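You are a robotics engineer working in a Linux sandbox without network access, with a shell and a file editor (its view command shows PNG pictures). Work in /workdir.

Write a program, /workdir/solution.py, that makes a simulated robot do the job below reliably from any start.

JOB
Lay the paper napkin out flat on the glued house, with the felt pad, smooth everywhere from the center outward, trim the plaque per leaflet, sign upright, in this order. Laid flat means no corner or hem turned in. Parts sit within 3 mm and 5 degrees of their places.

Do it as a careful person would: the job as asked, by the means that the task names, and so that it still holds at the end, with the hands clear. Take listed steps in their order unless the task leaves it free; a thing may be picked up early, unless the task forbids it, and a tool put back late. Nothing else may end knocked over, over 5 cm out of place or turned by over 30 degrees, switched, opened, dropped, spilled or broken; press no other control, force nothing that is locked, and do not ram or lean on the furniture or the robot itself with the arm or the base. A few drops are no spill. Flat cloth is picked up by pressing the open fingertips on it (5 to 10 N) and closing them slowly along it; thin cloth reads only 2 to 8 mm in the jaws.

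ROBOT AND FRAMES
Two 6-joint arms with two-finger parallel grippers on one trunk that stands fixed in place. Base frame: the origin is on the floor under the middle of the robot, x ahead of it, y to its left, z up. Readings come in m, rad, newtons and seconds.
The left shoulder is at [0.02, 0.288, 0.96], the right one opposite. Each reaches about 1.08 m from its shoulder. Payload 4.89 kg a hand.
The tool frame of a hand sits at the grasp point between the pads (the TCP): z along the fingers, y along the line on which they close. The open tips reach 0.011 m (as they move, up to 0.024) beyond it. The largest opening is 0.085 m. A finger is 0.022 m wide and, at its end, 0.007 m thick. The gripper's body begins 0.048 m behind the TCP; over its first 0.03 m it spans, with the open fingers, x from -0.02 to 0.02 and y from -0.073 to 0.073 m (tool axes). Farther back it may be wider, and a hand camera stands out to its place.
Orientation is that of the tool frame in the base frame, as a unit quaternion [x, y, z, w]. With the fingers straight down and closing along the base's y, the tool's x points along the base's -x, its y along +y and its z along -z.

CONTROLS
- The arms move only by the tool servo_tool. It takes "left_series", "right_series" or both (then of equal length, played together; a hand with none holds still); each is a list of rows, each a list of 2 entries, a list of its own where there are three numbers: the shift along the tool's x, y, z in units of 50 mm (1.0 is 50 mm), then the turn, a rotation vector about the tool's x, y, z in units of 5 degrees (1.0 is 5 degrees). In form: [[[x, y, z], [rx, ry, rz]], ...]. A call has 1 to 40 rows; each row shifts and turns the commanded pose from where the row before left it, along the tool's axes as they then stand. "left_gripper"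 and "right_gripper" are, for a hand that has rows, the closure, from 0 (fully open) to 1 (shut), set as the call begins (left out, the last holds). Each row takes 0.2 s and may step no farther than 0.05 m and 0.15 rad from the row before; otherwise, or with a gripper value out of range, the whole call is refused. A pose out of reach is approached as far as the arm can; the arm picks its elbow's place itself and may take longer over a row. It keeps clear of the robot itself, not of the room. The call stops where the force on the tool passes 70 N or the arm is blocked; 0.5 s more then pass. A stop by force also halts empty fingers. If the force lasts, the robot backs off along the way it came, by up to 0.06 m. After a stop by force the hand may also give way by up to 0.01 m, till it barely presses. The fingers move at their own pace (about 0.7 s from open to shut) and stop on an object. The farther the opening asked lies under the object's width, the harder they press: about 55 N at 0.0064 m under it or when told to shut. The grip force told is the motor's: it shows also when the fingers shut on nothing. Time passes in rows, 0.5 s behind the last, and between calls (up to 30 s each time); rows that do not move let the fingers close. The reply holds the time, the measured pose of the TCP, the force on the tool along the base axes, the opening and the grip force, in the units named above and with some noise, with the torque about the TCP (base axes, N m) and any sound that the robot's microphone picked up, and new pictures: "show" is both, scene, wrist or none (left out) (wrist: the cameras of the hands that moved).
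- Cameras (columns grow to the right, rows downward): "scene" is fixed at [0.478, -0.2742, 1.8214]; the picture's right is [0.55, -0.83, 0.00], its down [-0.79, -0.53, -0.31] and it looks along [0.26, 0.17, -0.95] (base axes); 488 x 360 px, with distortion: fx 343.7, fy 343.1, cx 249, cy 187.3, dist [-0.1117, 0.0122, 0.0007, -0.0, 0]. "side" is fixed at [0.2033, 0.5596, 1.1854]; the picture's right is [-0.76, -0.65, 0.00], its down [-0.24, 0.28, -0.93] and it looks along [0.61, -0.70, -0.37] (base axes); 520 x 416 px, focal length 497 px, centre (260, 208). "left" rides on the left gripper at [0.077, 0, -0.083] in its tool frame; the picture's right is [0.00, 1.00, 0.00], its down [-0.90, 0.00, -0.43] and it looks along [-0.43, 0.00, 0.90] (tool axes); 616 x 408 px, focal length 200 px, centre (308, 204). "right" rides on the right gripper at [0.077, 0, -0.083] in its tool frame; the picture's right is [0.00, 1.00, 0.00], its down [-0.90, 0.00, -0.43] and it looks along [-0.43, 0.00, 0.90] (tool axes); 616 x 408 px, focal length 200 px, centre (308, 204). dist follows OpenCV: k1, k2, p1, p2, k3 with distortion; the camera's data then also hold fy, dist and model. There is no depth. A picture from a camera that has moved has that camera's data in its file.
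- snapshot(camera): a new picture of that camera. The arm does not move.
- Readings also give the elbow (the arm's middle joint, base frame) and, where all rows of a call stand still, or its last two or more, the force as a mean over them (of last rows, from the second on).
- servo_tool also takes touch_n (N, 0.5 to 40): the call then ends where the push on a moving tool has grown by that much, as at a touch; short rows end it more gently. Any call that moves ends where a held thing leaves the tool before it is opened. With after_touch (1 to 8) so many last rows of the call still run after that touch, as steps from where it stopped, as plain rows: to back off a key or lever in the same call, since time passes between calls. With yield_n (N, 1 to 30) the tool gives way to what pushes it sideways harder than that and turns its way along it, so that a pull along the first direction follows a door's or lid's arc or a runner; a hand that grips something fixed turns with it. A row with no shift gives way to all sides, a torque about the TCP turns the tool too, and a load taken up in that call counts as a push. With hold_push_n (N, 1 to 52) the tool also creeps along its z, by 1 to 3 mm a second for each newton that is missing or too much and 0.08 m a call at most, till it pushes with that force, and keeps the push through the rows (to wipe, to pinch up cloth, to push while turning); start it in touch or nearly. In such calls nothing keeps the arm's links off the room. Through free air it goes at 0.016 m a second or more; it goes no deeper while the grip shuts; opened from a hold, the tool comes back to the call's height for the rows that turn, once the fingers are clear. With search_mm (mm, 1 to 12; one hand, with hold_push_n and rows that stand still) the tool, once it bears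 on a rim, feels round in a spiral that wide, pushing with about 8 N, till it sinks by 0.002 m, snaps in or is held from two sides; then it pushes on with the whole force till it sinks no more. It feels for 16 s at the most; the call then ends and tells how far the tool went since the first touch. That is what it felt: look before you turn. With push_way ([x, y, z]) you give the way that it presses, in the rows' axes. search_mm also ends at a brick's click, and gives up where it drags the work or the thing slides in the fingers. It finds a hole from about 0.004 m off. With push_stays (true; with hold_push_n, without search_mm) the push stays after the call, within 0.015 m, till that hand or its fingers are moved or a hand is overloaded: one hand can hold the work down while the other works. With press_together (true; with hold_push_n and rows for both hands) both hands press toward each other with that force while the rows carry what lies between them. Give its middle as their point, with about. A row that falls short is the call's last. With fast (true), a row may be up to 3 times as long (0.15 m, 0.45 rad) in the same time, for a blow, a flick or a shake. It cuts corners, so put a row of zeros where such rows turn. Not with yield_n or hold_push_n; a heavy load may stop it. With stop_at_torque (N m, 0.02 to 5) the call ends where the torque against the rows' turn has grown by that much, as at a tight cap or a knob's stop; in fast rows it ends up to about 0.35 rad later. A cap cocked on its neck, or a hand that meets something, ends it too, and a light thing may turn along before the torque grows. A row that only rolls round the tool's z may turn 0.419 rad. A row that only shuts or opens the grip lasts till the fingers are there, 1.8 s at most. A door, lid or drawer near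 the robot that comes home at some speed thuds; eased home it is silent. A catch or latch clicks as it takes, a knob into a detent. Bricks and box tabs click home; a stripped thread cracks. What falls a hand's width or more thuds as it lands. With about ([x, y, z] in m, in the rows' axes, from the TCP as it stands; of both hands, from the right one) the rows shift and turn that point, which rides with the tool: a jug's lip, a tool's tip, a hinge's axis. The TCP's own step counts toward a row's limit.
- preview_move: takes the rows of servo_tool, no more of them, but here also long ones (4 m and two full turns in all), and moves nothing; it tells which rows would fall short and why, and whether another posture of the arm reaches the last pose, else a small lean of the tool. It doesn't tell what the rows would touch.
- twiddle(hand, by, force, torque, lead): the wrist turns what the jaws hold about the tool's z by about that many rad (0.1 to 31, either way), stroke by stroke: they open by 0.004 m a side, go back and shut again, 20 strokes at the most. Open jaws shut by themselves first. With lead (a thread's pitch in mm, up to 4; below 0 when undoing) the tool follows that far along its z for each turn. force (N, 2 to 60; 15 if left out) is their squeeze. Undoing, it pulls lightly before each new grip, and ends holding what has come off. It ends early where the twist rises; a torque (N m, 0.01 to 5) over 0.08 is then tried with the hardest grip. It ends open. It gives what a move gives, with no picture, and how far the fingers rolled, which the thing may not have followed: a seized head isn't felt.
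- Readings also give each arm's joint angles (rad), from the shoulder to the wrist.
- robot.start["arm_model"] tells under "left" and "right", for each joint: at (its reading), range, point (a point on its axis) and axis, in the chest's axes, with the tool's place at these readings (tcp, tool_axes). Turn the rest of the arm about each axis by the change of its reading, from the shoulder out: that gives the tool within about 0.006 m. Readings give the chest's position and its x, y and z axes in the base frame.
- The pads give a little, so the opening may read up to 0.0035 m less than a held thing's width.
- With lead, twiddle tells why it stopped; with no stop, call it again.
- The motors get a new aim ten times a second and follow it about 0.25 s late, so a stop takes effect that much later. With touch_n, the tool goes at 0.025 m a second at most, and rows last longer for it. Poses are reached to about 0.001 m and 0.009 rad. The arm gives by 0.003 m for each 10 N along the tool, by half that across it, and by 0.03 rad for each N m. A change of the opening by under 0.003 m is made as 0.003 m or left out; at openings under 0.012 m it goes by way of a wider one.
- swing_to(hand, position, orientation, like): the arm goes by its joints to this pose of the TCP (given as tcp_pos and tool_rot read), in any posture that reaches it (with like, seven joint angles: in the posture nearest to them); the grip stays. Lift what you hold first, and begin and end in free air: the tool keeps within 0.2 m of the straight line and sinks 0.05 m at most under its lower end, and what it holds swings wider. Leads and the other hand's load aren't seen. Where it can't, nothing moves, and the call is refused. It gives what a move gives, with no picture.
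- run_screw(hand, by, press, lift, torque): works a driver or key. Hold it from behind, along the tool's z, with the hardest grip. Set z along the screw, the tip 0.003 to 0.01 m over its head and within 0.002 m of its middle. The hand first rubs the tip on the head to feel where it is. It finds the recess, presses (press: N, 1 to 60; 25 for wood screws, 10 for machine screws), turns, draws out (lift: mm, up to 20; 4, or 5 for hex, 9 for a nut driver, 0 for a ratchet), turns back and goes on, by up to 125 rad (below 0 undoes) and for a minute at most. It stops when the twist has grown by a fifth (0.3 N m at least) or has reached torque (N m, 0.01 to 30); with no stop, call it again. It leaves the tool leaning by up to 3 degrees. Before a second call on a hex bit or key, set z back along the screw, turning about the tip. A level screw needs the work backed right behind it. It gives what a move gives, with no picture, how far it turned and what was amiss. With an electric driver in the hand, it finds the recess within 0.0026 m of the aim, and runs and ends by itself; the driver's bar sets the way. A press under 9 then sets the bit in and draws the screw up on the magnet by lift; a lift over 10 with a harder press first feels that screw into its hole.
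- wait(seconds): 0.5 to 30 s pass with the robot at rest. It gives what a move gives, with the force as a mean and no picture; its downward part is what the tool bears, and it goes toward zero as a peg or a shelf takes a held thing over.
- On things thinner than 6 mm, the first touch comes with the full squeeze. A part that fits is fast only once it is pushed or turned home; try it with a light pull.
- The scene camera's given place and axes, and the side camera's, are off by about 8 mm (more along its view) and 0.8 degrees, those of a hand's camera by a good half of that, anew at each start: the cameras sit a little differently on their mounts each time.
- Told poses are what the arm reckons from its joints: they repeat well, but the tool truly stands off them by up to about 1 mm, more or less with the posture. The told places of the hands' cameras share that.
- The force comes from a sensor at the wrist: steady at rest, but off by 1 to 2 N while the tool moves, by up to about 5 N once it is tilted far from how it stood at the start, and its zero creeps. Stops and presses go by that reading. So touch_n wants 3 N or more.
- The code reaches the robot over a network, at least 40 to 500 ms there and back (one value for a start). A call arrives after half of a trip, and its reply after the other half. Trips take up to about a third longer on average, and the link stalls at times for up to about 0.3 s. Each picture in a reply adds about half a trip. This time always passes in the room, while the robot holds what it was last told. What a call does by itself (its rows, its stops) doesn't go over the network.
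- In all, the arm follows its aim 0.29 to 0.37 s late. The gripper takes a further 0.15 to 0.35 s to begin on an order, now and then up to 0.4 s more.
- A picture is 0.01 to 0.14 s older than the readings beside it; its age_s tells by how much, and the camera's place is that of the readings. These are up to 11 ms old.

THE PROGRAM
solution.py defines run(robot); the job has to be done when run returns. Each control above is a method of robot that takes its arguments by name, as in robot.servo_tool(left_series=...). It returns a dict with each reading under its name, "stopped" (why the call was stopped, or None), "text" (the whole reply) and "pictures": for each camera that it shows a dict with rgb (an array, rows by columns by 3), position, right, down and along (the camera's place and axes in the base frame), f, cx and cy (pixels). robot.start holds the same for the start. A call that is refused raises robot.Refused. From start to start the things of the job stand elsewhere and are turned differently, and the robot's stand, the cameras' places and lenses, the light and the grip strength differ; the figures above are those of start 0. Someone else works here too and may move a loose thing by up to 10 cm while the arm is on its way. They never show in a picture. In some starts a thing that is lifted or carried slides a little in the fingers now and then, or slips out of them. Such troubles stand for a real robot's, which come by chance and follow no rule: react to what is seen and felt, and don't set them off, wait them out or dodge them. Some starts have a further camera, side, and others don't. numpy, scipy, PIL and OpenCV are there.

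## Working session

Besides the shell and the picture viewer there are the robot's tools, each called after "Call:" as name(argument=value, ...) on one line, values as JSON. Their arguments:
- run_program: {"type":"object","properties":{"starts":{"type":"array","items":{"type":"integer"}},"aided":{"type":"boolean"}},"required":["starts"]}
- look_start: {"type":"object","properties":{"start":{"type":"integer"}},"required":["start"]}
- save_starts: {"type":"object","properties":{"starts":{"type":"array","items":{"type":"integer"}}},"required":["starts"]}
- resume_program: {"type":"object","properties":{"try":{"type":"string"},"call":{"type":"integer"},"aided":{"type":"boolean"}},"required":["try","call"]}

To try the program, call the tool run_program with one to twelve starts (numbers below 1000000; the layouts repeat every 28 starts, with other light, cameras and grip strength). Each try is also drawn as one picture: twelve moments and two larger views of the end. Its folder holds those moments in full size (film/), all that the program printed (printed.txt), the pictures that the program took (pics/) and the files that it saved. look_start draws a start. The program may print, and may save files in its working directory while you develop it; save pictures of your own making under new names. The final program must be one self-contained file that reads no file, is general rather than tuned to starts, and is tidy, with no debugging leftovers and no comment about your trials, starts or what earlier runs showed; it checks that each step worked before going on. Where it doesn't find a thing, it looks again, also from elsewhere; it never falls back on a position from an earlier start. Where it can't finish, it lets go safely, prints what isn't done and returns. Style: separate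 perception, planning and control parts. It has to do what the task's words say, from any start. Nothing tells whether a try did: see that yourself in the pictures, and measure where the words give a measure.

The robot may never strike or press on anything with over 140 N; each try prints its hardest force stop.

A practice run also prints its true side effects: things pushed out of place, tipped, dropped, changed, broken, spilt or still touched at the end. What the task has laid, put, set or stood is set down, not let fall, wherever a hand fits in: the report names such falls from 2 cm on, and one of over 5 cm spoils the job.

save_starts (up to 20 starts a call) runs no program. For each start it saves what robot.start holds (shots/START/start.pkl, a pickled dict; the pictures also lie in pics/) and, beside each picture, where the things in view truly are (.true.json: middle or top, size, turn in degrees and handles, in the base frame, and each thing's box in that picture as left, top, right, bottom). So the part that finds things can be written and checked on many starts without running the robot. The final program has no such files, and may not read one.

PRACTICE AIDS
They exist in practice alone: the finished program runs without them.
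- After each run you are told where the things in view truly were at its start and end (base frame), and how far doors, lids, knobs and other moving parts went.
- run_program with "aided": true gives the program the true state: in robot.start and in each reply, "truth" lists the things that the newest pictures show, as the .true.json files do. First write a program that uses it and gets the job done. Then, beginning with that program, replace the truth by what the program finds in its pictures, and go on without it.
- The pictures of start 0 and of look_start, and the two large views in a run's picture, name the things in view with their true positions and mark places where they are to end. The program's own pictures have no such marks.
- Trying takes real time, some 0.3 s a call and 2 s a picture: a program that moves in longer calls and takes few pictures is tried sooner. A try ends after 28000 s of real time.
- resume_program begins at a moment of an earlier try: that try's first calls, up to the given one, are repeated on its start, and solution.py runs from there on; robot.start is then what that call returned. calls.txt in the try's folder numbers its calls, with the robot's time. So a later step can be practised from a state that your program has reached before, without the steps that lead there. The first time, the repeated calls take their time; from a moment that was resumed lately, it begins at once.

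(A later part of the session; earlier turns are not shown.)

View /workdir/v/a.png

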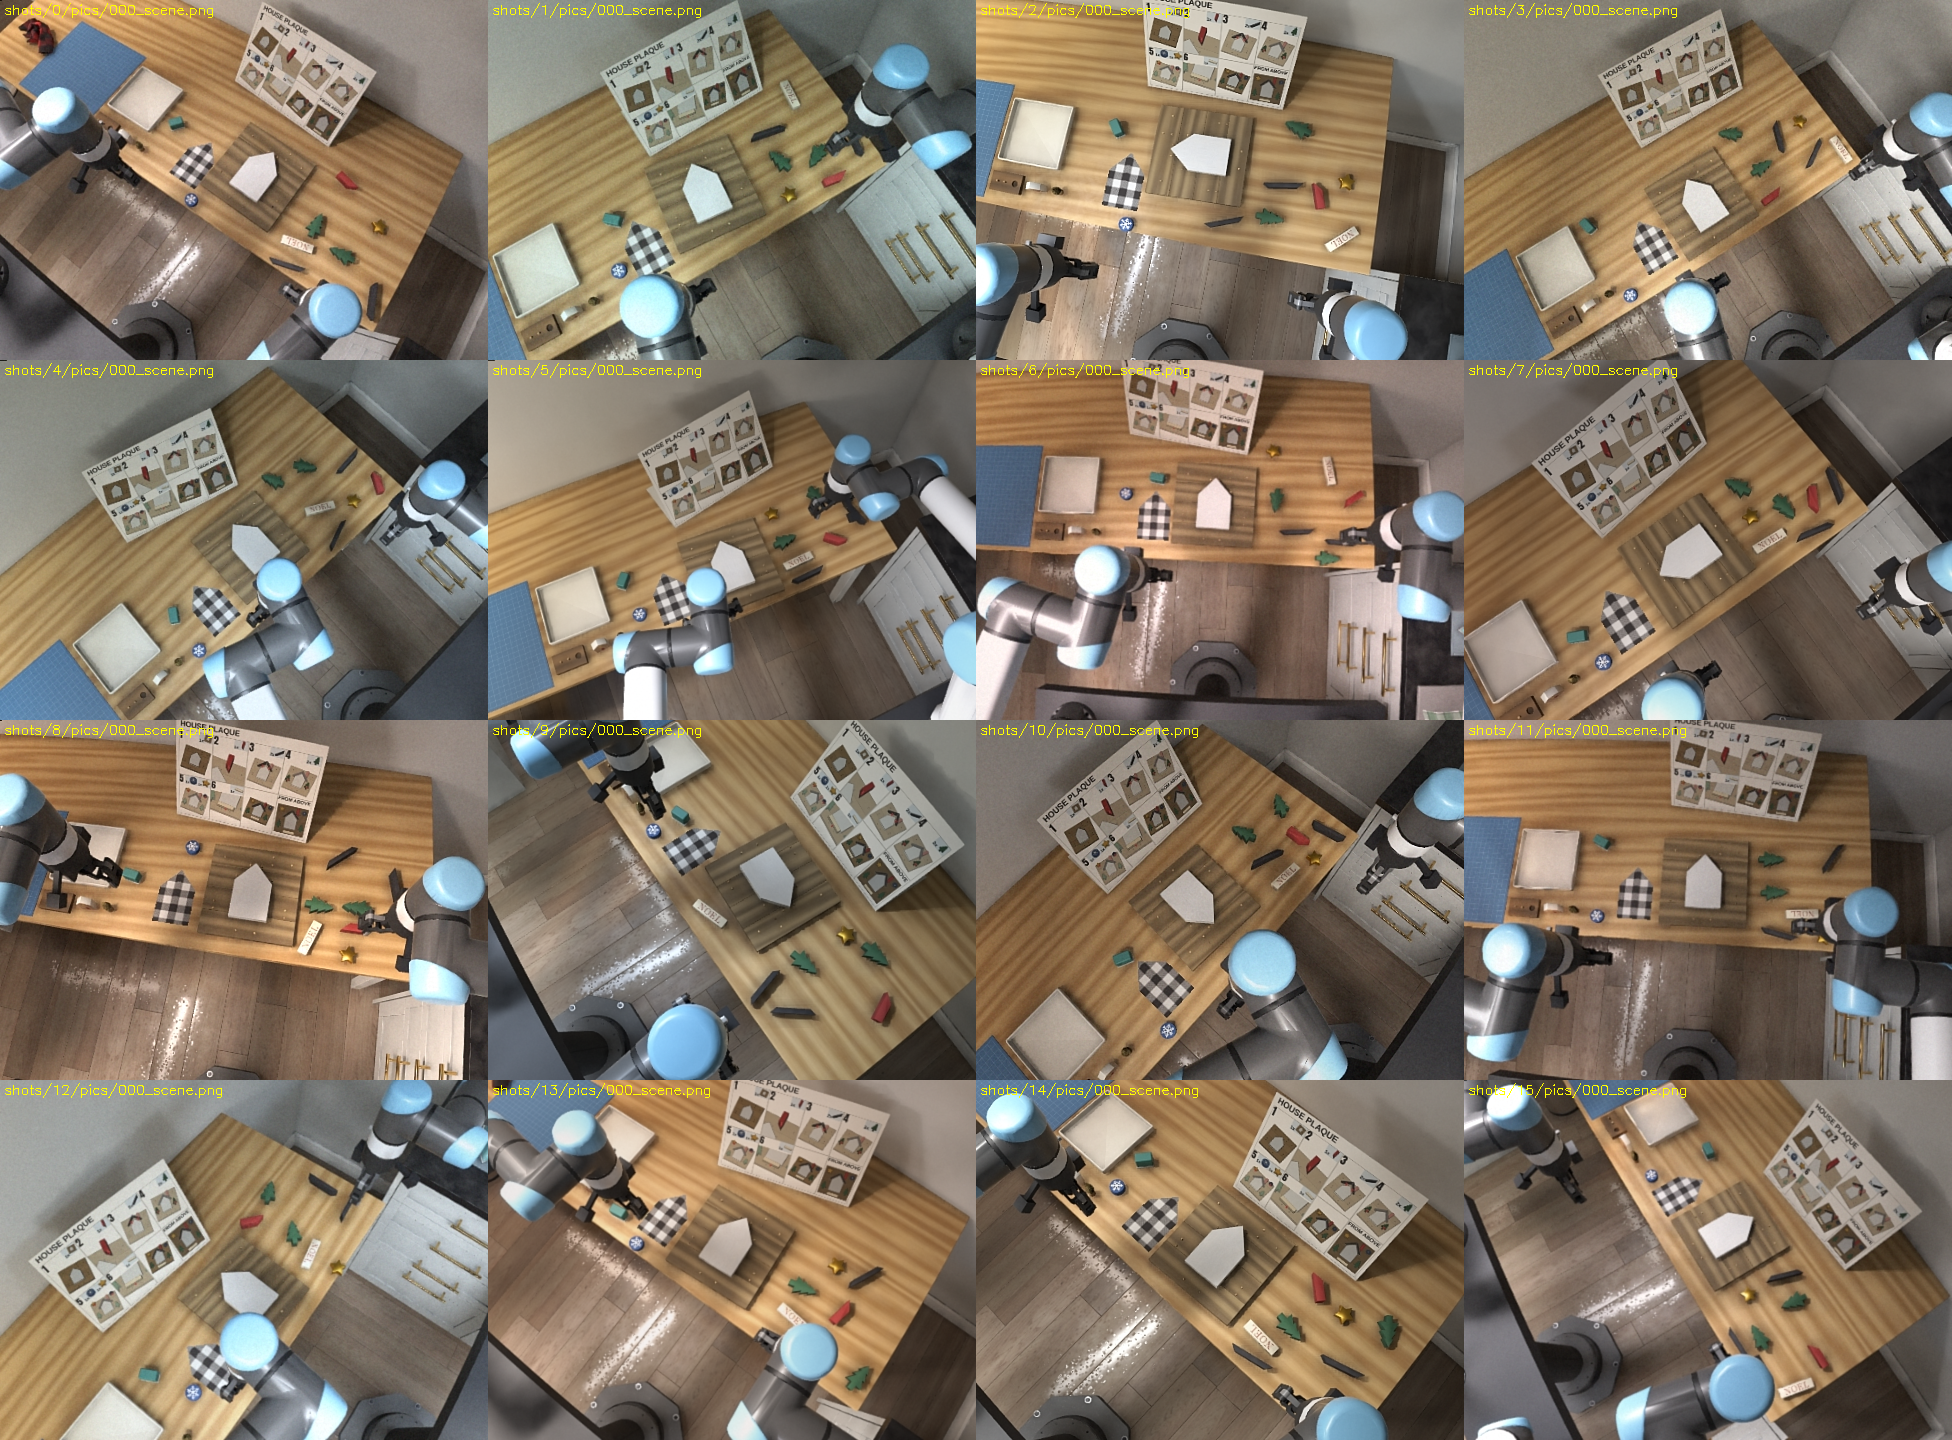

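View /workdir/v/b.png

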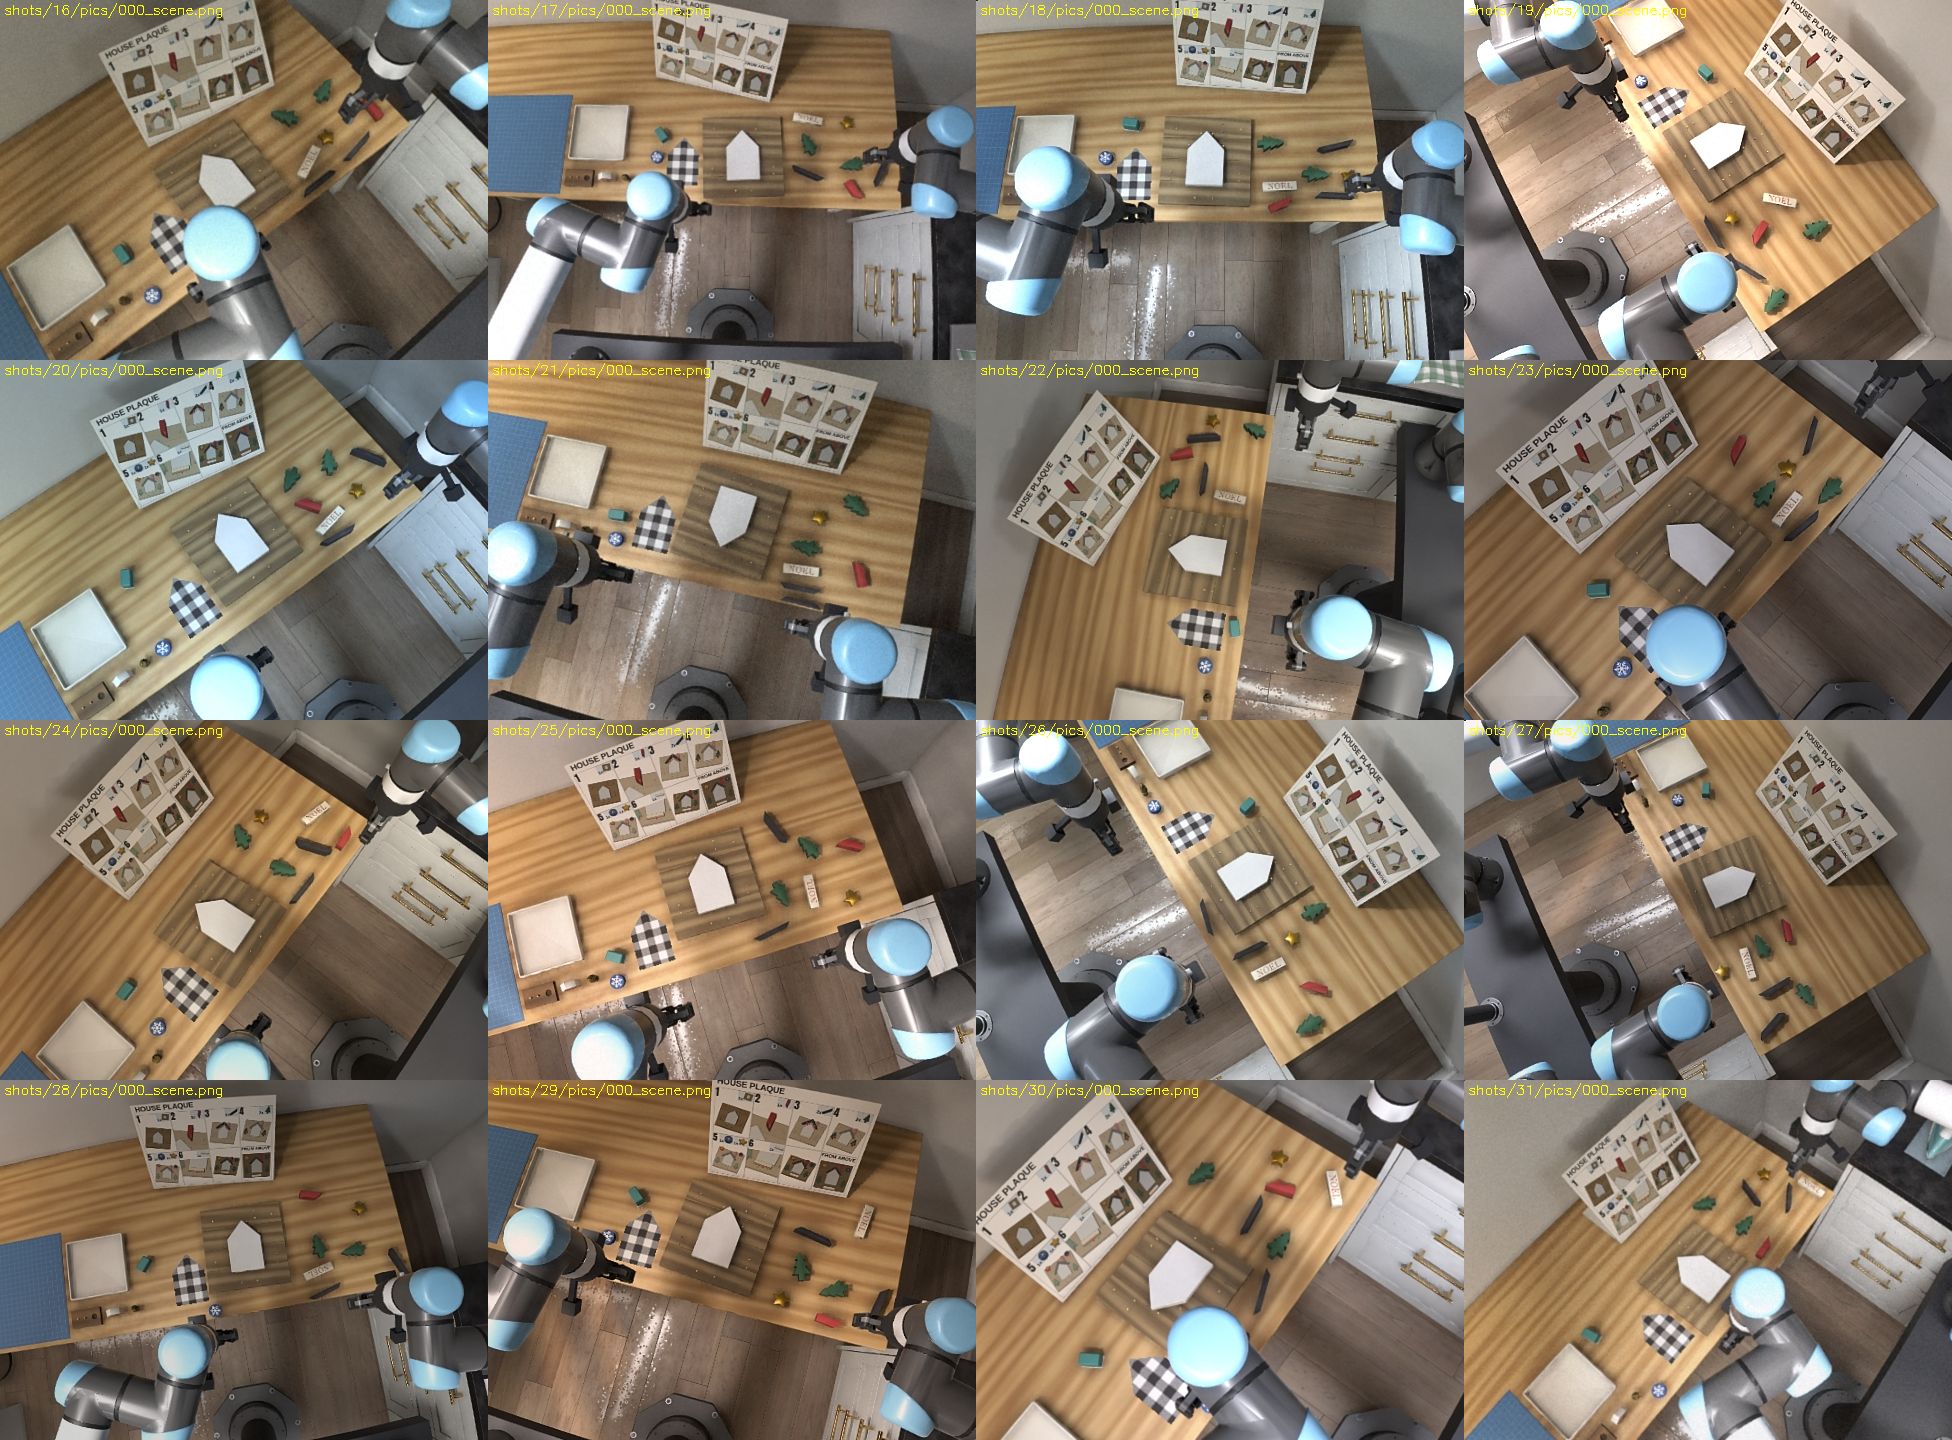

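View /workdir/runs/002_start1/pics/000_side.png

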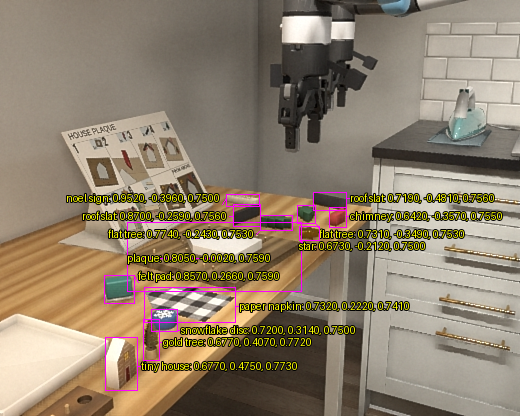

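```bash
cd /workdir; python3 - <<'E'
import json,glob,collections
import numpy as np
A=collections.defaultdict(list)
for i in range(40):
    T={}
    for c in ['scene','left','right','side']:
        try: t=json.load(open(f'shots/{i}/pics/000_{c}.true.json'))['things']
        except: continue
        for x in t: T[(x['name'],tuple(x.get('centre',x.get('top'))))]=x
    for k,x in T.items(): A[k[0]].append((i,x))
for n,L in A.items():
    P=np.array([x.get('centre',x.get('top')) for i,x in L])
    print(n,len(L),P.min(0),P.max(0),set(tuple(x.get('size',[])) for i,x in L), set(x.get('tilt') for i,x in L))
for i,x in A['paper napkin'][:28]: print(i,x['centre'],x['own_corners'],x['top_z'])
for (i,x),(j,y) in zip(A['plaque'][:6],A['glued house']): print(x,y)
import pickle
for i in range(40):
    s=pickle.load(open(f'shots/{i}/start.pkl','rb'))
    print(i,s['left_tcp_pos'],s['right_tcp_pos'],s['left_tool_rot'],s['right_tool_rot'],[(c,p['rgb'].shape[:2],p['f'],p.get('model')) for c,p in s['pictures'].items()])
E
```

```text
paper napkin 40 [0.732 0.122 0.741] [0.782 0.222 0.741] {()} {None}
glued house 40 [ 0.753 -0.12   0.778] [0.861 0.024 0.778] {(0.108, 0.145)} {None}
felt pad 40 [0.633 0.184 0.759] [0.951 0.368 0.759] {(0.05, 0.03, 0.039)} {0}
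plaque 40 [ 0.765 -0.108  0.759] [0.861 0.024 0.759] {(0.27, 0.28, 0.038)} {0}
roof slat 80 [ 0.613 -0.588  0.756] [ 0.958 -0.058  0.756] {(0.115, 0.014, 0.032)} {0}
chimney 40 [ 0.642 -0.514  0.755] [ 0.959 -0.194  0.755] {(0.022, 0.077, 0.03)} {0}
flat tree 80 [ 0.627 -0.484  0.753] [ 0.994 -0.188  0.753] {(0.05, 0.082, 0.026)} {0}
star 40 [ 0.613 -0.496  0.75 ] [ 0.993 -0.17   0.75 ] {(0.049, 0.047, 0.02)} {0}
snowflake disc 40 [0.621 0.052 0.75 ] [0.907 0.365 0.75 ] {(0.042, 0.042, 0.02)} {0}
noel sign 40 [ 0.665 -0.538  0.75 ] [0.952 0.028 0.75 ] {(0.1, 0.026, 0.02)} {0}
gold tree 38 [0.677 0.307 0.772] [0.727 0.407 0.772] {(0.025, 0.025, 0.065)} {0}
tiny house 26 [0.677 0.375 0.773] [0.727 0.475 0.773] {(0.044, 0.02, 0.066)} {0}
favor base 2 [0.675 0.53  0.753] [0.725 0.58  0.753] {(0.1, 0.06, 0.027)} {0}
white tray 1 [0.89  0.475 0.751] [0.89  0.475 0.751] {(0.2, 0.2, 0.022)} {0}
0 [0.732, 0.122, 0.741] [[0.664, 0.176, 0.74], [0.664, 0.068, 0.74], [0.772, 0.068, 0.74], [0.772, 0.176, 0.741]] 0.743
1 [0.732, 0.222, 0.741] [[0.664, 0.276, 0.74], [0.664, 0.168, 0.74], [0.772, 0.168, 0.74], [0.773, 0.276, 0.741]] 0.743
2 [0.732, 0.222, 0.741] [[0.664, 0.276, 0.74], [0.664, 0.168, 0.74], [0.772, 0.168, 0.74], [0.772, 0.276, 0.741]] 0.743
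3 [0.732, 0.222, 0.741] [[0.664, 0.276, 0.74], [0.664, 0.168, 0.74], [0.772, 0.168, 0.74], [0.773, 0.276, 0.741]] 0.743
4 [0.732, 0.222, 0.741] [[0.664, 0.276, 0.74], [0.664, 0.168, 0.74], [0.772, 0.168, 0.74], [0.773, 0.276, 0.741]] 0.743
5 [0.732, 0.222, 0.741] [[0.664, 0.276, 0.74], [0.664, 0.168, 0.74], [0.772, 0.168, 0.74], [0.773, 0.276, 0.741]] 0.743
6 [0.732, 0.222, 0.741] [[0.664, 0.276, 0.74], [0.664, 0.168, 0.74], [0.772, 0.168, 0.74], [0.773, 0.276, 0.741]] 0.743
7 [0.782, 0.122, 0.741] [[0.714, 0.176, 0.74], [0.714, 0.068, 0.74], [0.822, 0.068, 0.74], [0.822, 0.176, 0.741]] 0.743
8 [0.732, 0.222, 0.741] [[0.664, 0.276, 0.74], [0.664, 0.168, 0.74], [0.772, 0.168, 0.74], [0.773, 0.276, 0.741]] 0.743
9 [0.732, 0.222, 0.741] [[0.664, 0.276, 0.74], [0.664, 0.168, 0.74], [0.772, 0.168, 0.74], [0.773, 0.276, 0.741]] 0.743
10 [0.732, 0.222, 0.741] [[0.664, 0.276, 0.74], [0.664, 0.168, 0.74], [0.772, 0.168, 0.74], [0.773, 0.276, 0.741]] 0.743
11 [0.732, 0.172, 0.741] [[0.664, 0.226, 0.74], [0.664, 0.118, 0.74], [0.772, 0.118, 0.74], [0.773, 0.226, 0.741]] 0.743
12 [0.732, 0.222, 0.741] [[0.664, 0.276, 0.74], [0.664, 0.168, 0.74], [0.772, 0.168, 0.74], [0.773, 0.276, 0.741]] 0.743
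13 [0.732, 0.222, 0.741] [[0.664, 0.276, 0.74], [0.664, 0.168, 0.74], [0.772, 0.168, 0.74], [0.773, 0.276, 0.741]] 0.743
14 [0.782, 0.172, 0.741] [[0.714, 0.226, 0.74], [0.714, 0.118, 0.74], [0.822, 0.118, 0.74], [0.822, 0.226, 0.741]] 0.743
15 [0.782, 0.172, 0.741] [[0.714, 0.226, 0.74], [0.714, 0.118, 0.74], [0.822, 0.118, 0.74], [0.823, 0.226, 0.741]] 0.743
16 [0.732, 0.222, 0.741] [[0.664, 0.276, 0.74], [0.664, 0.168, 0.74], [0.772, 0.168, 0.74], [0.773, 0.276, 0.741]] 0.743
17 [0.732, 0.172, 0.741] [[0.664, 0.226, 0.74], [0.664, 0.118, 0.74], [0.772, 0.118, 0.74], [0.773, 0.226, 0.741]] 0.743
18 [0.732, 0.222, 0.741] [[0.664, 0.276, 0.74], [0.664, 0.168, 0.74], [0.772, 0.168, 0.74], [0.773, 0.276, 0.741]] 0.743
19 [0.732, 0.222, 0.741] [[0.664, 0.276, 0.74], [0.664, 0.168, 0.74], [0.772, 0.168, 0.74], [0.773, 0.276, 0.741]] 0.743
20 [0.732, 0.222, 0.741] [[0.664, 0.276, 0.74], [0.664, 0.168, 0.74], [0.772, 0.168, 0.74], [0.773, 0.276, 0.741]] 0.743
21 [0.732, 0.222, 0.741] [[0.664, 0.276, 0.74], [0.664, 0.168, 0.74], [0.772, 0.168, 0.74], [0.773, 0.276, 0.741]] 0.743
22 [0.732, 0.222, 0.741] [[0.664, 0.276, 0.74], [0.664, 0.168, 0.74], [0.772, 0.168, 0.74], [0.773, 0.276, 0.741]] 0.743
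23 [0.732, 0.222, 0.741] [[0.664, 0.276, 0.74], [0.664, 0.168, 0.74], [0.772, 0.168, 0.74], [0.773, 0.276, 0.741]] 0.743
24 [0.732, 0.172, 0.741] [[0.664, 0.226, 0.74], [0.664, 0.118, 0.74], [0.772, 0.118, 0.74], [0.773, 0.226, 0.741]] 0.743
25 [0.732, 0.172, 0.741] [[0.664, 0.226, 0.74], [0.664, 0.118, 0.74], [0.772, 0.118, 0.74], [0.773, 0.226, 0.741]] 0.743
26 [0.732, 0.222, 0.741] [[0.664, 0.276, 0.74], [0.664, 0.168, 0.74], [0.772, 0.168, 0.74], [0.773, 0.276, 0.741]] 0.743
27 [0.732, 0.222, 0.741] [[0.664, 0.276, 0.74], [0.664, 0.168, 0.74], [0.772, 0.168, 0.74], [0.773, 0.276, 0.741]] 0.743
{'name': 'plaque', 'centre': [0.821, -0.078, 0.759], 'size': [0.27, 0.28, 0.038], 'yaw': -92.0, 'tilt': 0, 'foot_top_z': [0.74, 0.778], 'box': [139, 209, 335, 306]} {'name': 'glued house', 'top': [0.809, -0.078, 0.778], 'size': [0.108, 0.145], 'yaw': -92.0}
{'name': 'plaque', 'centre': [0.805, -0.002, 0.759], 'size': [0.27, 0.28, 0.038], 'yaw': -95.0, 'tilt': 0, 'foot_top_z': [0.74, 0.778], 'box': [127, 222, 301, 291]} {'name': 'glued house', 'top': [0.793, -0.001, 0.778], 'size': [0.108, 0.145], 'yaw': -95.0}
{'name': 'plaque', 'centre': [0.861, 0.017, 0.759], 'size': [0.27, 0.28, 0.038], 'yaw': 2.0, 'tilt': 0, 'foot_top_z': [0.74, 0.778], 'box': [87, 241, 289, 336]} {'name': 'glued house', 'top': [0.861, 0.005, 0.778], 'size': [0.108, 0.145], 'yaw': 2.0}
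{'name': 'plaque', 'centre': [0.777, 0.014, 0.759], 'size': [0.27, 0.28, 0.038], 'yaw': -89.0, 'tilt': 0, 'foot_top_z': [0.74, 0.778], 'box': [172, 198, 355, 295]} {'name': 'glued house', 'top': [0.765, 0.014, 0.778], 'size': [0.108, 0.145], 'yaw': -89.0}
{'name': 'plaque', 'centre': [0.809, -0.002, 0.759], 'size': [0.27, 0.28, 0.038], 'yaw': -91.0, 'tilt': 0, 'foot_top_z': [0.74, 0.778], 'box': [192, 209, 319, 265]} {'name': 'glued house', 'top': [0.797, -0.001, 0.778], 'size': [0.108, 0.145], 'yaw': -91.0}
{'name': 'plaque', 'centre': [0.765, 0.012, 0.759], 'size': [0.27, 0.28, 0.038], 'yaw': -92.0, 'tilt': 0, 'foot_top_z': [0.74, 0.778], 'box': [138, 223, 318, 297]} {'name': 'glued house', 'top': [0.753, 0.012, 0.778], 'size': [0.108, 0.145], 'yaw': -92.0}
0 [0.5456, 0.1327, 1.0717] [0.5386, -0.3914, 1.0105] [-0.001, 1.0, -0.001, 0.001] [0.0, 1.0, 0.0, 0.0] [('scene', (360, 488), 343.7, 'radial'), ('right', (408, 616), 200.3, None), ('left', (408, 616), 200.3, None), ('side', (416, 520), 497.3, None)]
1 [0.5345, 0.1692, 1.0472] [0.6507, -0.3131, 1.0518] [0.0, 1.0, 0.0, 0.0] [0.001, 1.0, -0.001, 0.0] [('scene', (360, 488), 375.5, 'radial'), ('right', (408, 616), 200.3, None), ('left', (408, 616), 200.3, None), ('side', (416, 520), 571.5, None)]
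2 [0.5256, 0.1951, 1.0916] [0.5409, -0.3109, 1.0657] [0.0, 1.0, 0.0, 0.0] [0.0, 1.0, 0.0, 0.0] [('scene', (360, 488), 373.1, 'radial'), ('right', (408, 616), 200.3, None), ('left', (408, 616), 200.3, None), ('side', (416, 520), 493.3, None)]
3 [0.5403, 0.1484, 1.0711] [0.5771, -0.3435, 1.0983] [0.001, 1.0, 0.0, 0.0] [0.001, 1.0, 0.0, 0.0] [('scene', (360, 488), 349.8, 'radial'), ('right', (408, 616), 200.3, None), ('left', (408, 616), 200.3, None), ('side', (416, 520), 496.4, None)]
4 [0.5808, 0.1268, 1.1026] [0.5111, -0.23, 1.1085] [0.0, 1.0, 0.0, 0.0] [0.001, 1.0, 0.0, 0.0] [('scene', (360, 488), 448.0, 'radial'), ('right', (408, 616), 200.3, None), ('left', (408, 616), 200.3, None), ('side', (416, 520), 571.5, None)]
5 [0.5425, 0.1419, 1.0215] [0.7128, -0.2796, 1.0115] [0.001, 1.0, 0.0, 0.001] [0.0, 1.0, 0.0, 0.0] [('scene', (360, 488), 448.0, 'radial'), ('right', (408, 616), 200.3, None), ('left', (408, 616), 200.3, None), ('side', (416, 520), 448.6, None)]
6 [0.5357, 0.1652, 1.0716] [0.6363, -0.3391, 1.1118] [0.0, 1.0, 0.0, 0.0] [0.0, 1.0, 0.0, 0.0] [('scene', (360, 488), 335.7, 'radial'), ('right', (408, 616), 200.3, None), ('left', (408, 616), 200.3, None), ('side', (416, 520), 488.8, None)]
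7 [0.558, 0.0556, 1.0316] [0.4815, -0.3578, 1.0445] [0.0, 1.0, 0.0, 0.0] [0.0, 1.0, 0.0, 0.0] [('scene', (360, 488), 400.0, 'radial'), ('right', (408, 616), 200.3, None), ('left', (408, 616), 200.3, None), ('side', (416, 520), 461.5, None)]
8 [0.6452, 0.2915, 1.1029] [0.6409, -0.3115, 1.0365] [0.0, 1.0, 0.0, 0.001] [0.0, 1.0, 0.0, 0.0] [('scene', (360, 488), 376.3, 'radial'), ('right', (408, 616), 200.3, None), ('left', (408, 616), 200.3, None), ('side', (416, 520), 476.9, None)]
9 [0.6659, 0.2326, 1.0522] [0.5087, -0.2354, 1.0879] [0.001, 1.0, 0.0, 0.001] [0.0, 1.0, 0.0, -0.001] [('scene', (360, 488), 392.7, 'radial'), ('right', (408, 616), 200.3, None), ('left', (408, 616), 200.3, None), ('side', (416, 520), 485.0, None)]
10 [0.5513, 0.1045, 1.0586] [0.5042, -0.2447, 1.0727] [0.0, 1.0, -0.001, 0.0] [0.001, 1.0, 0.0, 0.0] [('scene', (360, 488), 363.5, 'radial'), ('right', (408, 616), 200.3, None), ('left', (408, 616), 200.3, None), ('side', (416, 520), 470.6, None)]
11 [0.5293, 0.184, 1.1046] [0.6229, -0.3249, 1.0558] [-0.001, 1.0, 0.0, 0.0] [0.0, 1.0, 0.0, 0.0] [('scene', (360, 488), 363.7, 'radial'), ('right', (408, 616), 200.3, None), ('left', (408, 616), 200.3, None), ('side', (416, 520), 512.0, None)]
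12 [0.6342, 0.2043, 1.014] [0.6547, -0.2943, 1.0521] [0.0, 1.0, -0.001, 0.0] [0.001, 1.0, 0.0, 0.0] [('scene', (360, 488), 374.2, 'radial'), ('right', (408, 616), 200.3, None), ('left', (408, 616), 200.3, None), ('side', (416, 520), 426.1, None)]
13 [0.6513, 0.2143, 1.0119] [0.5823, -0.2691, 1.0081] [0.0, 1.0, 0.0, 0.001] [0.001, 1.0, 0.001, 0.0] [('scene', (360, 488), 386.7, 'radial'), ('right', (408, 616), 200.3, None), ('left', (408, 616), 200.3, None), ('side', (416, 520), 508.4, None)]
14 [0.657, 0.216, 1.03] [0.6436, -0.4082, 1.0768] [0.001, 1.0, 0.001, 0.0] [0.0, 1.0, 0.0, 0.0] [('scene', (360, 488), 438.5, 'radial'), ('right', (408, 616), 200.3, None), ('left', (408, 616), 200.3, None), ('side', (416, 520), 504.1, None)]
15 [0.5345, 0.1684, 1.0678] [0.6234, -0.3964, 1.106] [0.0, 1.0, -0.001, 0.0] [0.0, 1.0, -0.001, 0.0] [('scene', (360, 488), 357.6, 'radial'), ('right', (408, 616), 200.3, None), ('left', (408, 616), 200.3, None), ('side', (416, 520), 571.5, None)]
16 [0.5368, 0.1605, 1.1049] [0.6364, -0.2411, 1.0974] [0.001, 1.0, 0.0, 0.0] [-0.001, 1.0, 0.0, 0.0] [('scene', (360, 488), 395.7, 'radial'), ('right', (408, 616), 200.3, None), ('left', (408, 616), 200.3, None), ('side', (416, 520), 485.2, None)]
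17 [0.5497, 0.1104, 1.0627] [0.6923, -0.3948, 1.0422] [0.0, 1.0, 0.001, 0.0] [0.0, 1.0, 0.0, 0.001] [('scene', (360, 488), 332.5, 'radial'), ('right', (408, 616), 200.3, None), ('left', (408, 616), 200.3, None), ('side', (416, 520), 426.3, None)]
18 [0.5439, 0.1388, 1.1173] [0.6219, -0.3823, 1.0255] [0.0, 1.0, -0.001, 0.001] [0.0, 1.0, -0.001, 0.0] [('scene', (360, 488), 358.8, 'radial'), ('right', (408, 616), 200.3, None), ('left', (408, 616), 200.3, None), ('side', (416, 520), 508.4, None)]
19 [0.5986, 0.1377, 1.0632] [0.5784, -0.309, 1.0677] [0.0, 1.0, 0.0, 0.0] [0.001, 1.0, 0.0, 0.0] [('scene', (360, 488), 354.5, 'radial'), ('right', (408, 616), 200.3, None), ('left', (408, 616), 200.3, None), ('side', (416, 520), 459.5, None)]
20 [0.5175, 0.216, 1.1108] [0.6223, -0.3034, 1.0699] [0.0, 1.0, 0.0, 0.0] [0.001, 1.0, 0.0, 0.0] [('scene', (360, 488), 393.6, 'radial'), ('right', (408, 616), 200.3, None), ('left', (408, 616), 200.3, None), ('side', (416, 520), 455.9, None)]
21 [0.5832, 0.2039, 1.109] [0.562, -0.2268, 1.0642] [0.0, 1.0, 0.0, 0.0] [0.001, 1.0, 0.0, 0.001] [('scene', (360, 488), 370.5, 'radial'), ('right', (408, 616), 200.3, None), ('left', (408, 616), 200.3, None), ('side', (416, 520), 490.3, None)]
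22 [0.5236, 0.2001, 1.0837] [0.5506, -0.2633, 1.0668] [0.001, 1.0, 0.0, 0.0] [0.0, 1.0, 0.0, 0.0] [('scene', (360, 488), 346.4, 'radial'), ('right', (408, 616), 200.3, None), ('left', (408, 616), 200.3, None), ('side', (416, 520), 442.2, None)]
23 [0.5929, 0.1698, 1.0744] [0.6793, -0.3975, 1.0866] [0.0, 1.0, -0.001, 0.0] [0.0, 1.0, 0.0, -0.001] [('scene', (360, 488), 434.5, 'radial'), ('right', (408, 616), 200.3, None), ('left', (408, 616), 200.3, None), ('side', (416, 520), 512.3, None)]
24 [0.5358, 0.1656, 1.0554] [0.5928, -0.3736, 1.0727] [0.0, 1.0, 0.0, 0.0] [0.0, 1.0, -0.002, 0.0] [('scene', (360, 488), 379.2, 'radial'), ('right', (408, 616), 200.3, None), ('left', (408, 616), 200.3, None), ('side', (416, 520), 481.7, None)]
25 [0.5465, 0.1241, 1.1184] [0.5568, -0.2585, 1.0647] [0.001, 1.0, 0.0, 0.0] [0.0, 1.0, 0.0, 0.0] [('scene', (360, 488), 368.8, 'radial'), ('right', (408, 616), 200.3, None), ('left', (408, 616), 200.3, None), ('side', (416, 520), 499.4, None)]
26 [0.539, 0.1526, 1.093] [0.5191, -0.2111, 1.1108] [0.0, 1.0, -0.001, 0.0] [0.001, 1.0, 0.001, 0.001] [('scene', (360, 488), 364.6, 'radial'), ('right', (408, 616), 200.3, None), ('left', (408, 616), 200.3, None), ('side', (416, 520), 571.5, None)]
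27 [0.5911, 0.2133, 1.1099] [0.5426, -0.2461, 1.0744] [0.0, 1.0, 0.0, 0.0] [0.001, 1.0, 0.0, -0.001] [('scene', (360, 488), 331.4, 'radial'), ('right', (408, 616), 200.3, None), ('left', (408, 616), 200.3, None), ('side', (416, 520), 457.9, None)]
28 [0.5578, 0.0565, 1.0516] [0.5768, -0.3461, 1.0526] [0.0, 1.0, 0.0, 0.0] [0.002, 1.0, 0.0, -0.002] [('scene', (360, 488), 328.1, 'radial'), ('right', (408, 616), 200.3, None), ('left', (408, 616), 200.3, None), ('side', (416, 520), 571.5, None)]
29 [0.597, 0.1696, 1.0783] [0.6268, -0.4017, 1.0427] [0.0, 1.0, 0.0, 0.0] [0.0, 1.0, 0.0, 0.0] [('scene', (360, 488), 391.4, 'radial'), ('right', (408, 616), 200.3, None), ('left', (408, 616), 200.3, None), ('side', (416, 520), 495.8, None)]
30 [0.6245, 0.1531, 1.069] [0.642, -0.3317, 1.0642] [0.001, 1.0, 0.001, 0.001] [0.001, 1.0, 0.0, 0.0] [('scene', (360, 488), 444.5, 'radial'), ('right', (408, 616), 200.3, None), ('left', (408, 616), 200.3, None), ('side', (416, 520), 571.5, None)]
31 [0.5483, 0.1149, 1.0383] [0.6896, -0.3202, 1.0594] [0.0, 1.0, 0.0, 0.0] [0.001, 1.0, 0.0, 0.001] [('scene', (360, 488), 359.4, 'radial'), ('right', (408, 616), 200.3, None), ('left', (408, 616), 200.3, None), ('side', (416, 520), 571.5, None)]
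32 [0.5838, 0.2179, 1.043] [0.5748, -0.3121, 1.0539] [0.0, 1.0, -0.001, 0.001] [0.0, 1.0, 0.0, 0.001] [('scene', (360, 488), 343.5, 'radial'), ('right', (408, 616), 200.3, None), ('left', (408, 616), 200.3, None), ('side', (416, 520), 422.5, None)]
33 [0.5425, 0.1413, 1.0758] [0.5737, -0.3012, 1.0829] [0.001, 1.0, 0.0, 0.001] [0.0, 1.0, 0.0, 0.0] [('scene', (360, 488), 349.8, 'radial'), ('right', (408, 616), 200.3, None), ('left', (408, 616), 200.3, None), ('side', (416, 520), 474.6, None)]
34 [0.5125, 0.2273, 1.0834] [0.6087, -0.2434, 1.0299] [0.0, 1.0, 0.0, 0.0] [-0.001, 1.0, 0.0, -0.001] [('scene', (360, 488), 373.9, 'radial'), ('right', (408, 616), 200.3, None), ('left', (408, 616), 200.3, None), ('side', (416, 520), 509.9, None)]
35 [0.5433, 0.1381, 1.0242] [0.518, -0.289, 1.1171] [0.0, 1.0, 0.0, 0.0] [0.001, 1.0, 0.0, 0.001] [('scene', (360, 488), 367.6, 'radial'), ('right', (408, 616), 200.3, None), ('left', (408, 616), 200.3, None), ('side', (416, 520), 441.0, None)]
36 [0.5355, 0.1637, 1.0634] [0.6668, -0.3776, 1.0975] [0.002, 1.0, -0.001, 0.0] [0.001, 1.0, -0.001, 0.0] [('scene', (360, 488), 344.3, 'radial'), ('right', (408, 616), 200.3, None), ('left', (408, 616), 200.3, None), ('side', (416, 520), 461.1, None)]
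37 [0.5985, 0.2685, 1.0413] [0.5262, -0.1933, 1.087] [0.0, 1.0, 0.0, 0.0] [0.0, 1.0, 0.001, 0.0] [('scene', (360, 488), 393.9, 'radial'), ('right', (408, 616), 200.3, None), ('left', (408, 616), 200.3, None), ('side', (416, 520), 519.2, None)]
38 [0.5679, 0.2193, 1.0914] [0.5707, -0.3069, 1.0562] [0.0, 1.0, 0.0, 0.0] [0.0, 1.0, 0.0, -0.001] [('scene', (360, 488), 305.3, 'radial'), ('right', (408, 616), 200.3, None), ('left', (408, 616), 200.3, None), ('side', (416, 520), 571.5, None)]
39 [0.5359, 0.1637, 1.0178] [0.6056, -0.3555, 1.0428] [0.0, 1.0, 0.0, 0.0] [0.001, 1.0, 0.0, 0.0] [('scene', (360, 488), 384.3, 'radial'), ('right', (408, 616), 200.3, None), ('left', (408, 616), 200.3, None), ('side', (416, 520), 512.3, None)]
```

```bash
cd /workdir; mkdir -p exp; cat > exp/base.py <<'E'
import numpy as np, cv2, time, pickle
from scipy.spatial.transform import Rotation as Rot
np.set_printoptions(precision=4,suppress=True,linewidth=200)
DOWN=np.diag([-1.,1,-1])
def Rz(a): return Rot.from_euler('z',a).as_matrix()
def Ry(a): return Rot.from_euler('y',a).as_matrix()
def down(yaw,pitch=0): return Rz(np.radians(yaw))@Ry(-np.radians(pitch))@DOWN
class Bot:
    def __init__(s,robot):
        s.r=robot; s.last=robot.start
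    def pose(s,h):
        return np.array(s.last[h+'_tcp_pos'],float),Rot.from_quat(s.last[h+'_tool_rot']).as_matrix()
    def rows(s,p,R,way,step=0.04,turn=0.13):
        out=[]
        for p1,R1 in way:
            p1=np.array(p1,float)
            rv=Rot.from_matrix(R.T@R1).as_rotvec()
            n=max(1,int(np.ceil(max(np.linalg.norm(p1-p)/step,np.linalg.norm(rv)/turn))))
            d=(p1-p)/n
            for k in range(n):
                out.append([list(R.T@d/0.05),list(np.degrees(rv/n)/5)])
                R=R@Rot.from_rotvec(rv/n).as_matrix()
            p=p1
        return out
    def servo(s,h,rows,grip=None,**kw):
        for i in range(0,len(rows),40):
            a={h+'_series':rows[i:i+40]}
            if grip is not None: a[h+'_gripper']=grip
            s.last=s.r.servo_tool(**a,**kw)
            if s.last['stopped']: print('stopped',s.last['stopped']); break
        return s.last
    def go(s,h,way,grip=None,step=0.04,turn=0.13,still=0,**kw):
        p,R=s.pose(h)
        r=s.servo(h,s.rows(p,R,way,step,turn)+[[[0,0,0],[0,0,0]]]*still,grip,**kw)
        p,R=s.pose(h)
        print(h,'t',r['clock'],'at',p,'err',p-way[-1][0],'rot',np.degrees(Rot.from_matrix(R@way[-1][1].T).as_rotvec()),'F',r[h+'_ft_force'],'w',r[h+'_width'],'q',r[h+'_joint angles'])
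        return r
    def snap(s,c):
        r=s.r.snapshot(camera=c); return r
E
cat > exp/e1.py <<'E'
def run(robot):
    b=Bot(robot)
    b.go('left',[([0.5,0.45,1.05],down(0))])
    b.go('right',[([0.75,-0.12,1.0],down(0,20))],show='wrist')
    r=b.snap('scene'); print(r.keys()); print(r['text'])
    for y in (-0.22,-0.12,-0.02,0.08):
        b.go('right',[([0.95,y,0.90],down(0,35))],show='wrist')
    b.go('right',[([0.82,-0.08,0.92],down(0,0))],show='wrist')
    b.go('right',[([0.86,-0.08,0.86],down(0,-20))],show='wrist')
    for a in (60,120,180):
        b.go('right',[([0.82,-0.08,0.87],down(a-1,0))],show='wrist')
    b.go('right',[([0.82,-0.08,0.87],down(90,0))])
    b.go('right',[([0.82,-0.08,0.87],down(0,0))],show='wrist')
    for p in ([0.96,-0.334],[0.89,-0.495],[0.78,-0.32],[0.696,-0.305],[0.64,-0.313]):
        b.go('right',[(p+[0.83],down(0,0))],show='wrist')
    print(b.last['text'])
E
cat exp/base.py exp/e1.py > solution.py
```

```text
(no output)
```

Call:
run_program(starts=[0], aided=true)

```text
start 0: the program ran to its end; ended at 42 s after 19 calls; force stops 0; side effects: none; picture: runs/004_start0/film.png
truly, at the start (base frame, m): paper napkin middle [0.732, 0.122, 0.741], its own corners [[0.664, 0.176, 0.74], [0.664, 0.068, 0.74], [0.772, 0.068, 0.74], [0.772, 0.176, 0.741]], 100% lying open; glued house top [0.809, -0.078, 0.778], turned -92.0 degrees; felt pad middle [0.817, 0.26, 0.759], turned 142.0 degrees; plaque middle [0.821, -0.078, 0.759], turned -92.0 degrees; roof slat middle [0.624, -0.313, 0.756], turned -74.0 degrees; roof slat middle [0.675, -0.582, 0.756], turned -158.0 degrees; chimney middle [0.959, -0.334, 0.755], turned -16.0 degrees; flat tree middle [0.78, -0.322, 0.753], turned -85.0 degrees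; flat tree middle [0.745, -0.435, 0.753], turned 5.0 degrees; star middle [0.889, -0.495, 0.75], turned -143.0 degrees; snowflake disc middle [0.628, 0.052, 0.75], turned 174.0 degrees; noel sign middle [0.696, -0.305, 0.75], turned 103.0 degrees; gold tree middle [0.677, 0.307, 0.772], turned -180.0 degrees; tiny house middle [0.677, 0.375, 0.773], turned -84.0 degrees
truly, at the end (base frame, m): paper napkin middle [0.732, 0.122, 0.741], its own corners [[0.664, 0.176, 0.74], [0.664, 0.068, 0.74], [0.772, 0.068, 0.74], [0.772, 0.176, 0.741]], 100% lying open; glued house top [0.809, -0.078, 0.778], turned -92.0 degrees; felt pad middle [0.817, 0.26, 0.759], turned 142.0 degrees; plaque middle [0.821, -0.078, 0.759], turned -92.0 degrees; roof slat middle [0.624, -0.313, 0.756], turned -74.0 degrees; roof slat middle [0.675, -0.582, 0.756], turned -158.0 degrees; chimney middle [0.959, -0.334, 0.755], turned -16.0 degrees; flat tree middle [0.78, -0.322, 0.753], turned -85.0 degrees; flat tree middle [0.745, -0.435, 0.753], turned 5.0 degrees; star middle [0.889, -0.495, 0.75], turned -143.0 degrees; snowflake disc middle [0.628, 0.052, 0.75], turned 174.0 degrees; noel sign middle [0.696, -0.305, 0.75], turned 103.0 degrees; tiny house middle [0.677, 0.375, 0.773], turned -84.0 degrees; favor base middle [0.675, 0.48, 0.753], turned -90.0 degrees; gold tree middle [0.677, 0.307, 0.772], turned -180.0 degrees
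-0.0131  0.2558 -0.3344] F [-0.2, 0.1, 0.2] w 0.0851 q [0.26, 0.942, 0.0, 0.881, 1.819, 1.571, -0.764]
right t 23.6 at [ 0.8194 -0.081   0.8713] err [-0.0006 -0.001   0.0013] rot [-0.0582 -0.0987  0.0747] F [0.1, 0.4, -0.3] w 0.0851 q [0.258, 0.934, 0.0, 0.895, 1.829, 1.573, -1.82]
right t 26.2 at [ 0.8197 -0.0799  0.8702] err [-0.0003  0.0001  0.0002] rot [-0.1146  0.001   0.0833] F [-0.6, 0.1, 0.0] w 0.0851 q [0.26, 0.935, 0.0, 0.892, 1.829, 1.573, -2.866]
right t 29.4 at [ 0.8196 -0.0798  0.8703] err [-0.0004  0.0002  0.0003] rot [-0.1621  0.     -0.1621] F [-0.4, 0.1, 0.1] w 0.0851 q [0.26, 0.935, 0.0, 0.892, 1.829, 1.573, -1.307]
right t 32.9 at [ 0.8199 -0.0802  0.8702] err [-0.0001 -0.0002  0.0002] rot [ 0.2292 -0.1146  0.1146] F [-0.5, 0.4, -0.3] w 0.0851 q [0.258, 0.935, 0.0, 0.895, 1.833, 1.567, 0.257]
right t 35.3 at [ 0.9604 -0.3338  0.8296] err [ 0.0004  0.0002 -0.0004] rot [0.3438 0.     0.2292] F [-0.6, 0.4, -0.1] w 0.0851 q [-0.054, 1.248, 0.0, 0.38, 1.63, 1.566, -0.059]
right t 37.2 at [ 0.889  -0.4947  0.8302] err [-0.001   0.0003  0.0002] rot [-0.3438 -0.1146 -0.2292] F [-0.6, 0.5, -0.1] w 0.0851 q [-0.25, 0.97, 0.0, 0.932, 1.906, 1.576, -0.248]
right t 39.2 at [ 0.78   -0.3201  0.8306] err [ 0.     -0.0001  0.0006] rot [-0.1146  0.1146 -0.2292] F [-0.5, 0.5, 0.1] w 0.0851 q [-0.047, 0.723, 0.0, 1.401, 2.122, 1.573, -0.044]
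right t 40.7 at [ 0.6961 -0.3051  0.8304] err [ 0.0001 -0.0001  0.0004] rot [0.     0.     0.2292] F [-0.4, 0.1, -0.2] w 0.0851 q [-0.03, 0.564, 0.0, 1.686, 2.251, 1.571, -0.037]
right t 42.0 at [ 0.6396 -0.3134  0.8297] err [-0.0004 -0.0004 -0.0003] rot [0.     0.     0.2292] F [-0.1, -0.2, 0.2] w 0.0851 q [-0.047, 0.461, 0.0, 1.868, 2.328, 1.571, -0.052]
clock: 42.0
left_tcp_pos: [0.5, 0.4502, 1.0501]
left_tool_rot: [0.0, 1.0, 0.0, 0.001]
left_ft_force: [-0.4, -0.1, 0.2]
left_wrist_torque: [0.02, -0.05, 0.01]
left_width: 0.0851
left_finger_force: 0.0
left_joint angles: [-0.379, -0.147, 0.0, 1.944, 1.799, 1.569, -0.377]
left_elbow: [0.005, 0.391, 1.3801]
right_tcp_pos: [0.6396, -0.3134, 0.8297]
right_tool_rot: [-0.002, 1.0, 0.0, 0.0]
right_ft_force: [-0.1, -0.2, 0.2]
right_wrist_torque: [0.05, -0.04, 0.0]
right_width: 0.0851
right_finger_force: 0.0
right_joint angles: [-0.047, 0.461, 0.0, 1.868, 2.328, 1.571, -0.052]
right_elbow: [0.2491, -0.4219, 1.341]
right joints allow a turn about the tool's z of: [2.967, -2.967]
chest position: [-0.0, 0.0, 0.9601]
chest axes: [[1.0, 0.0, 0.0], [0.0, 1.0, 0.0], [0.0, 0.0, 1.0]]
```

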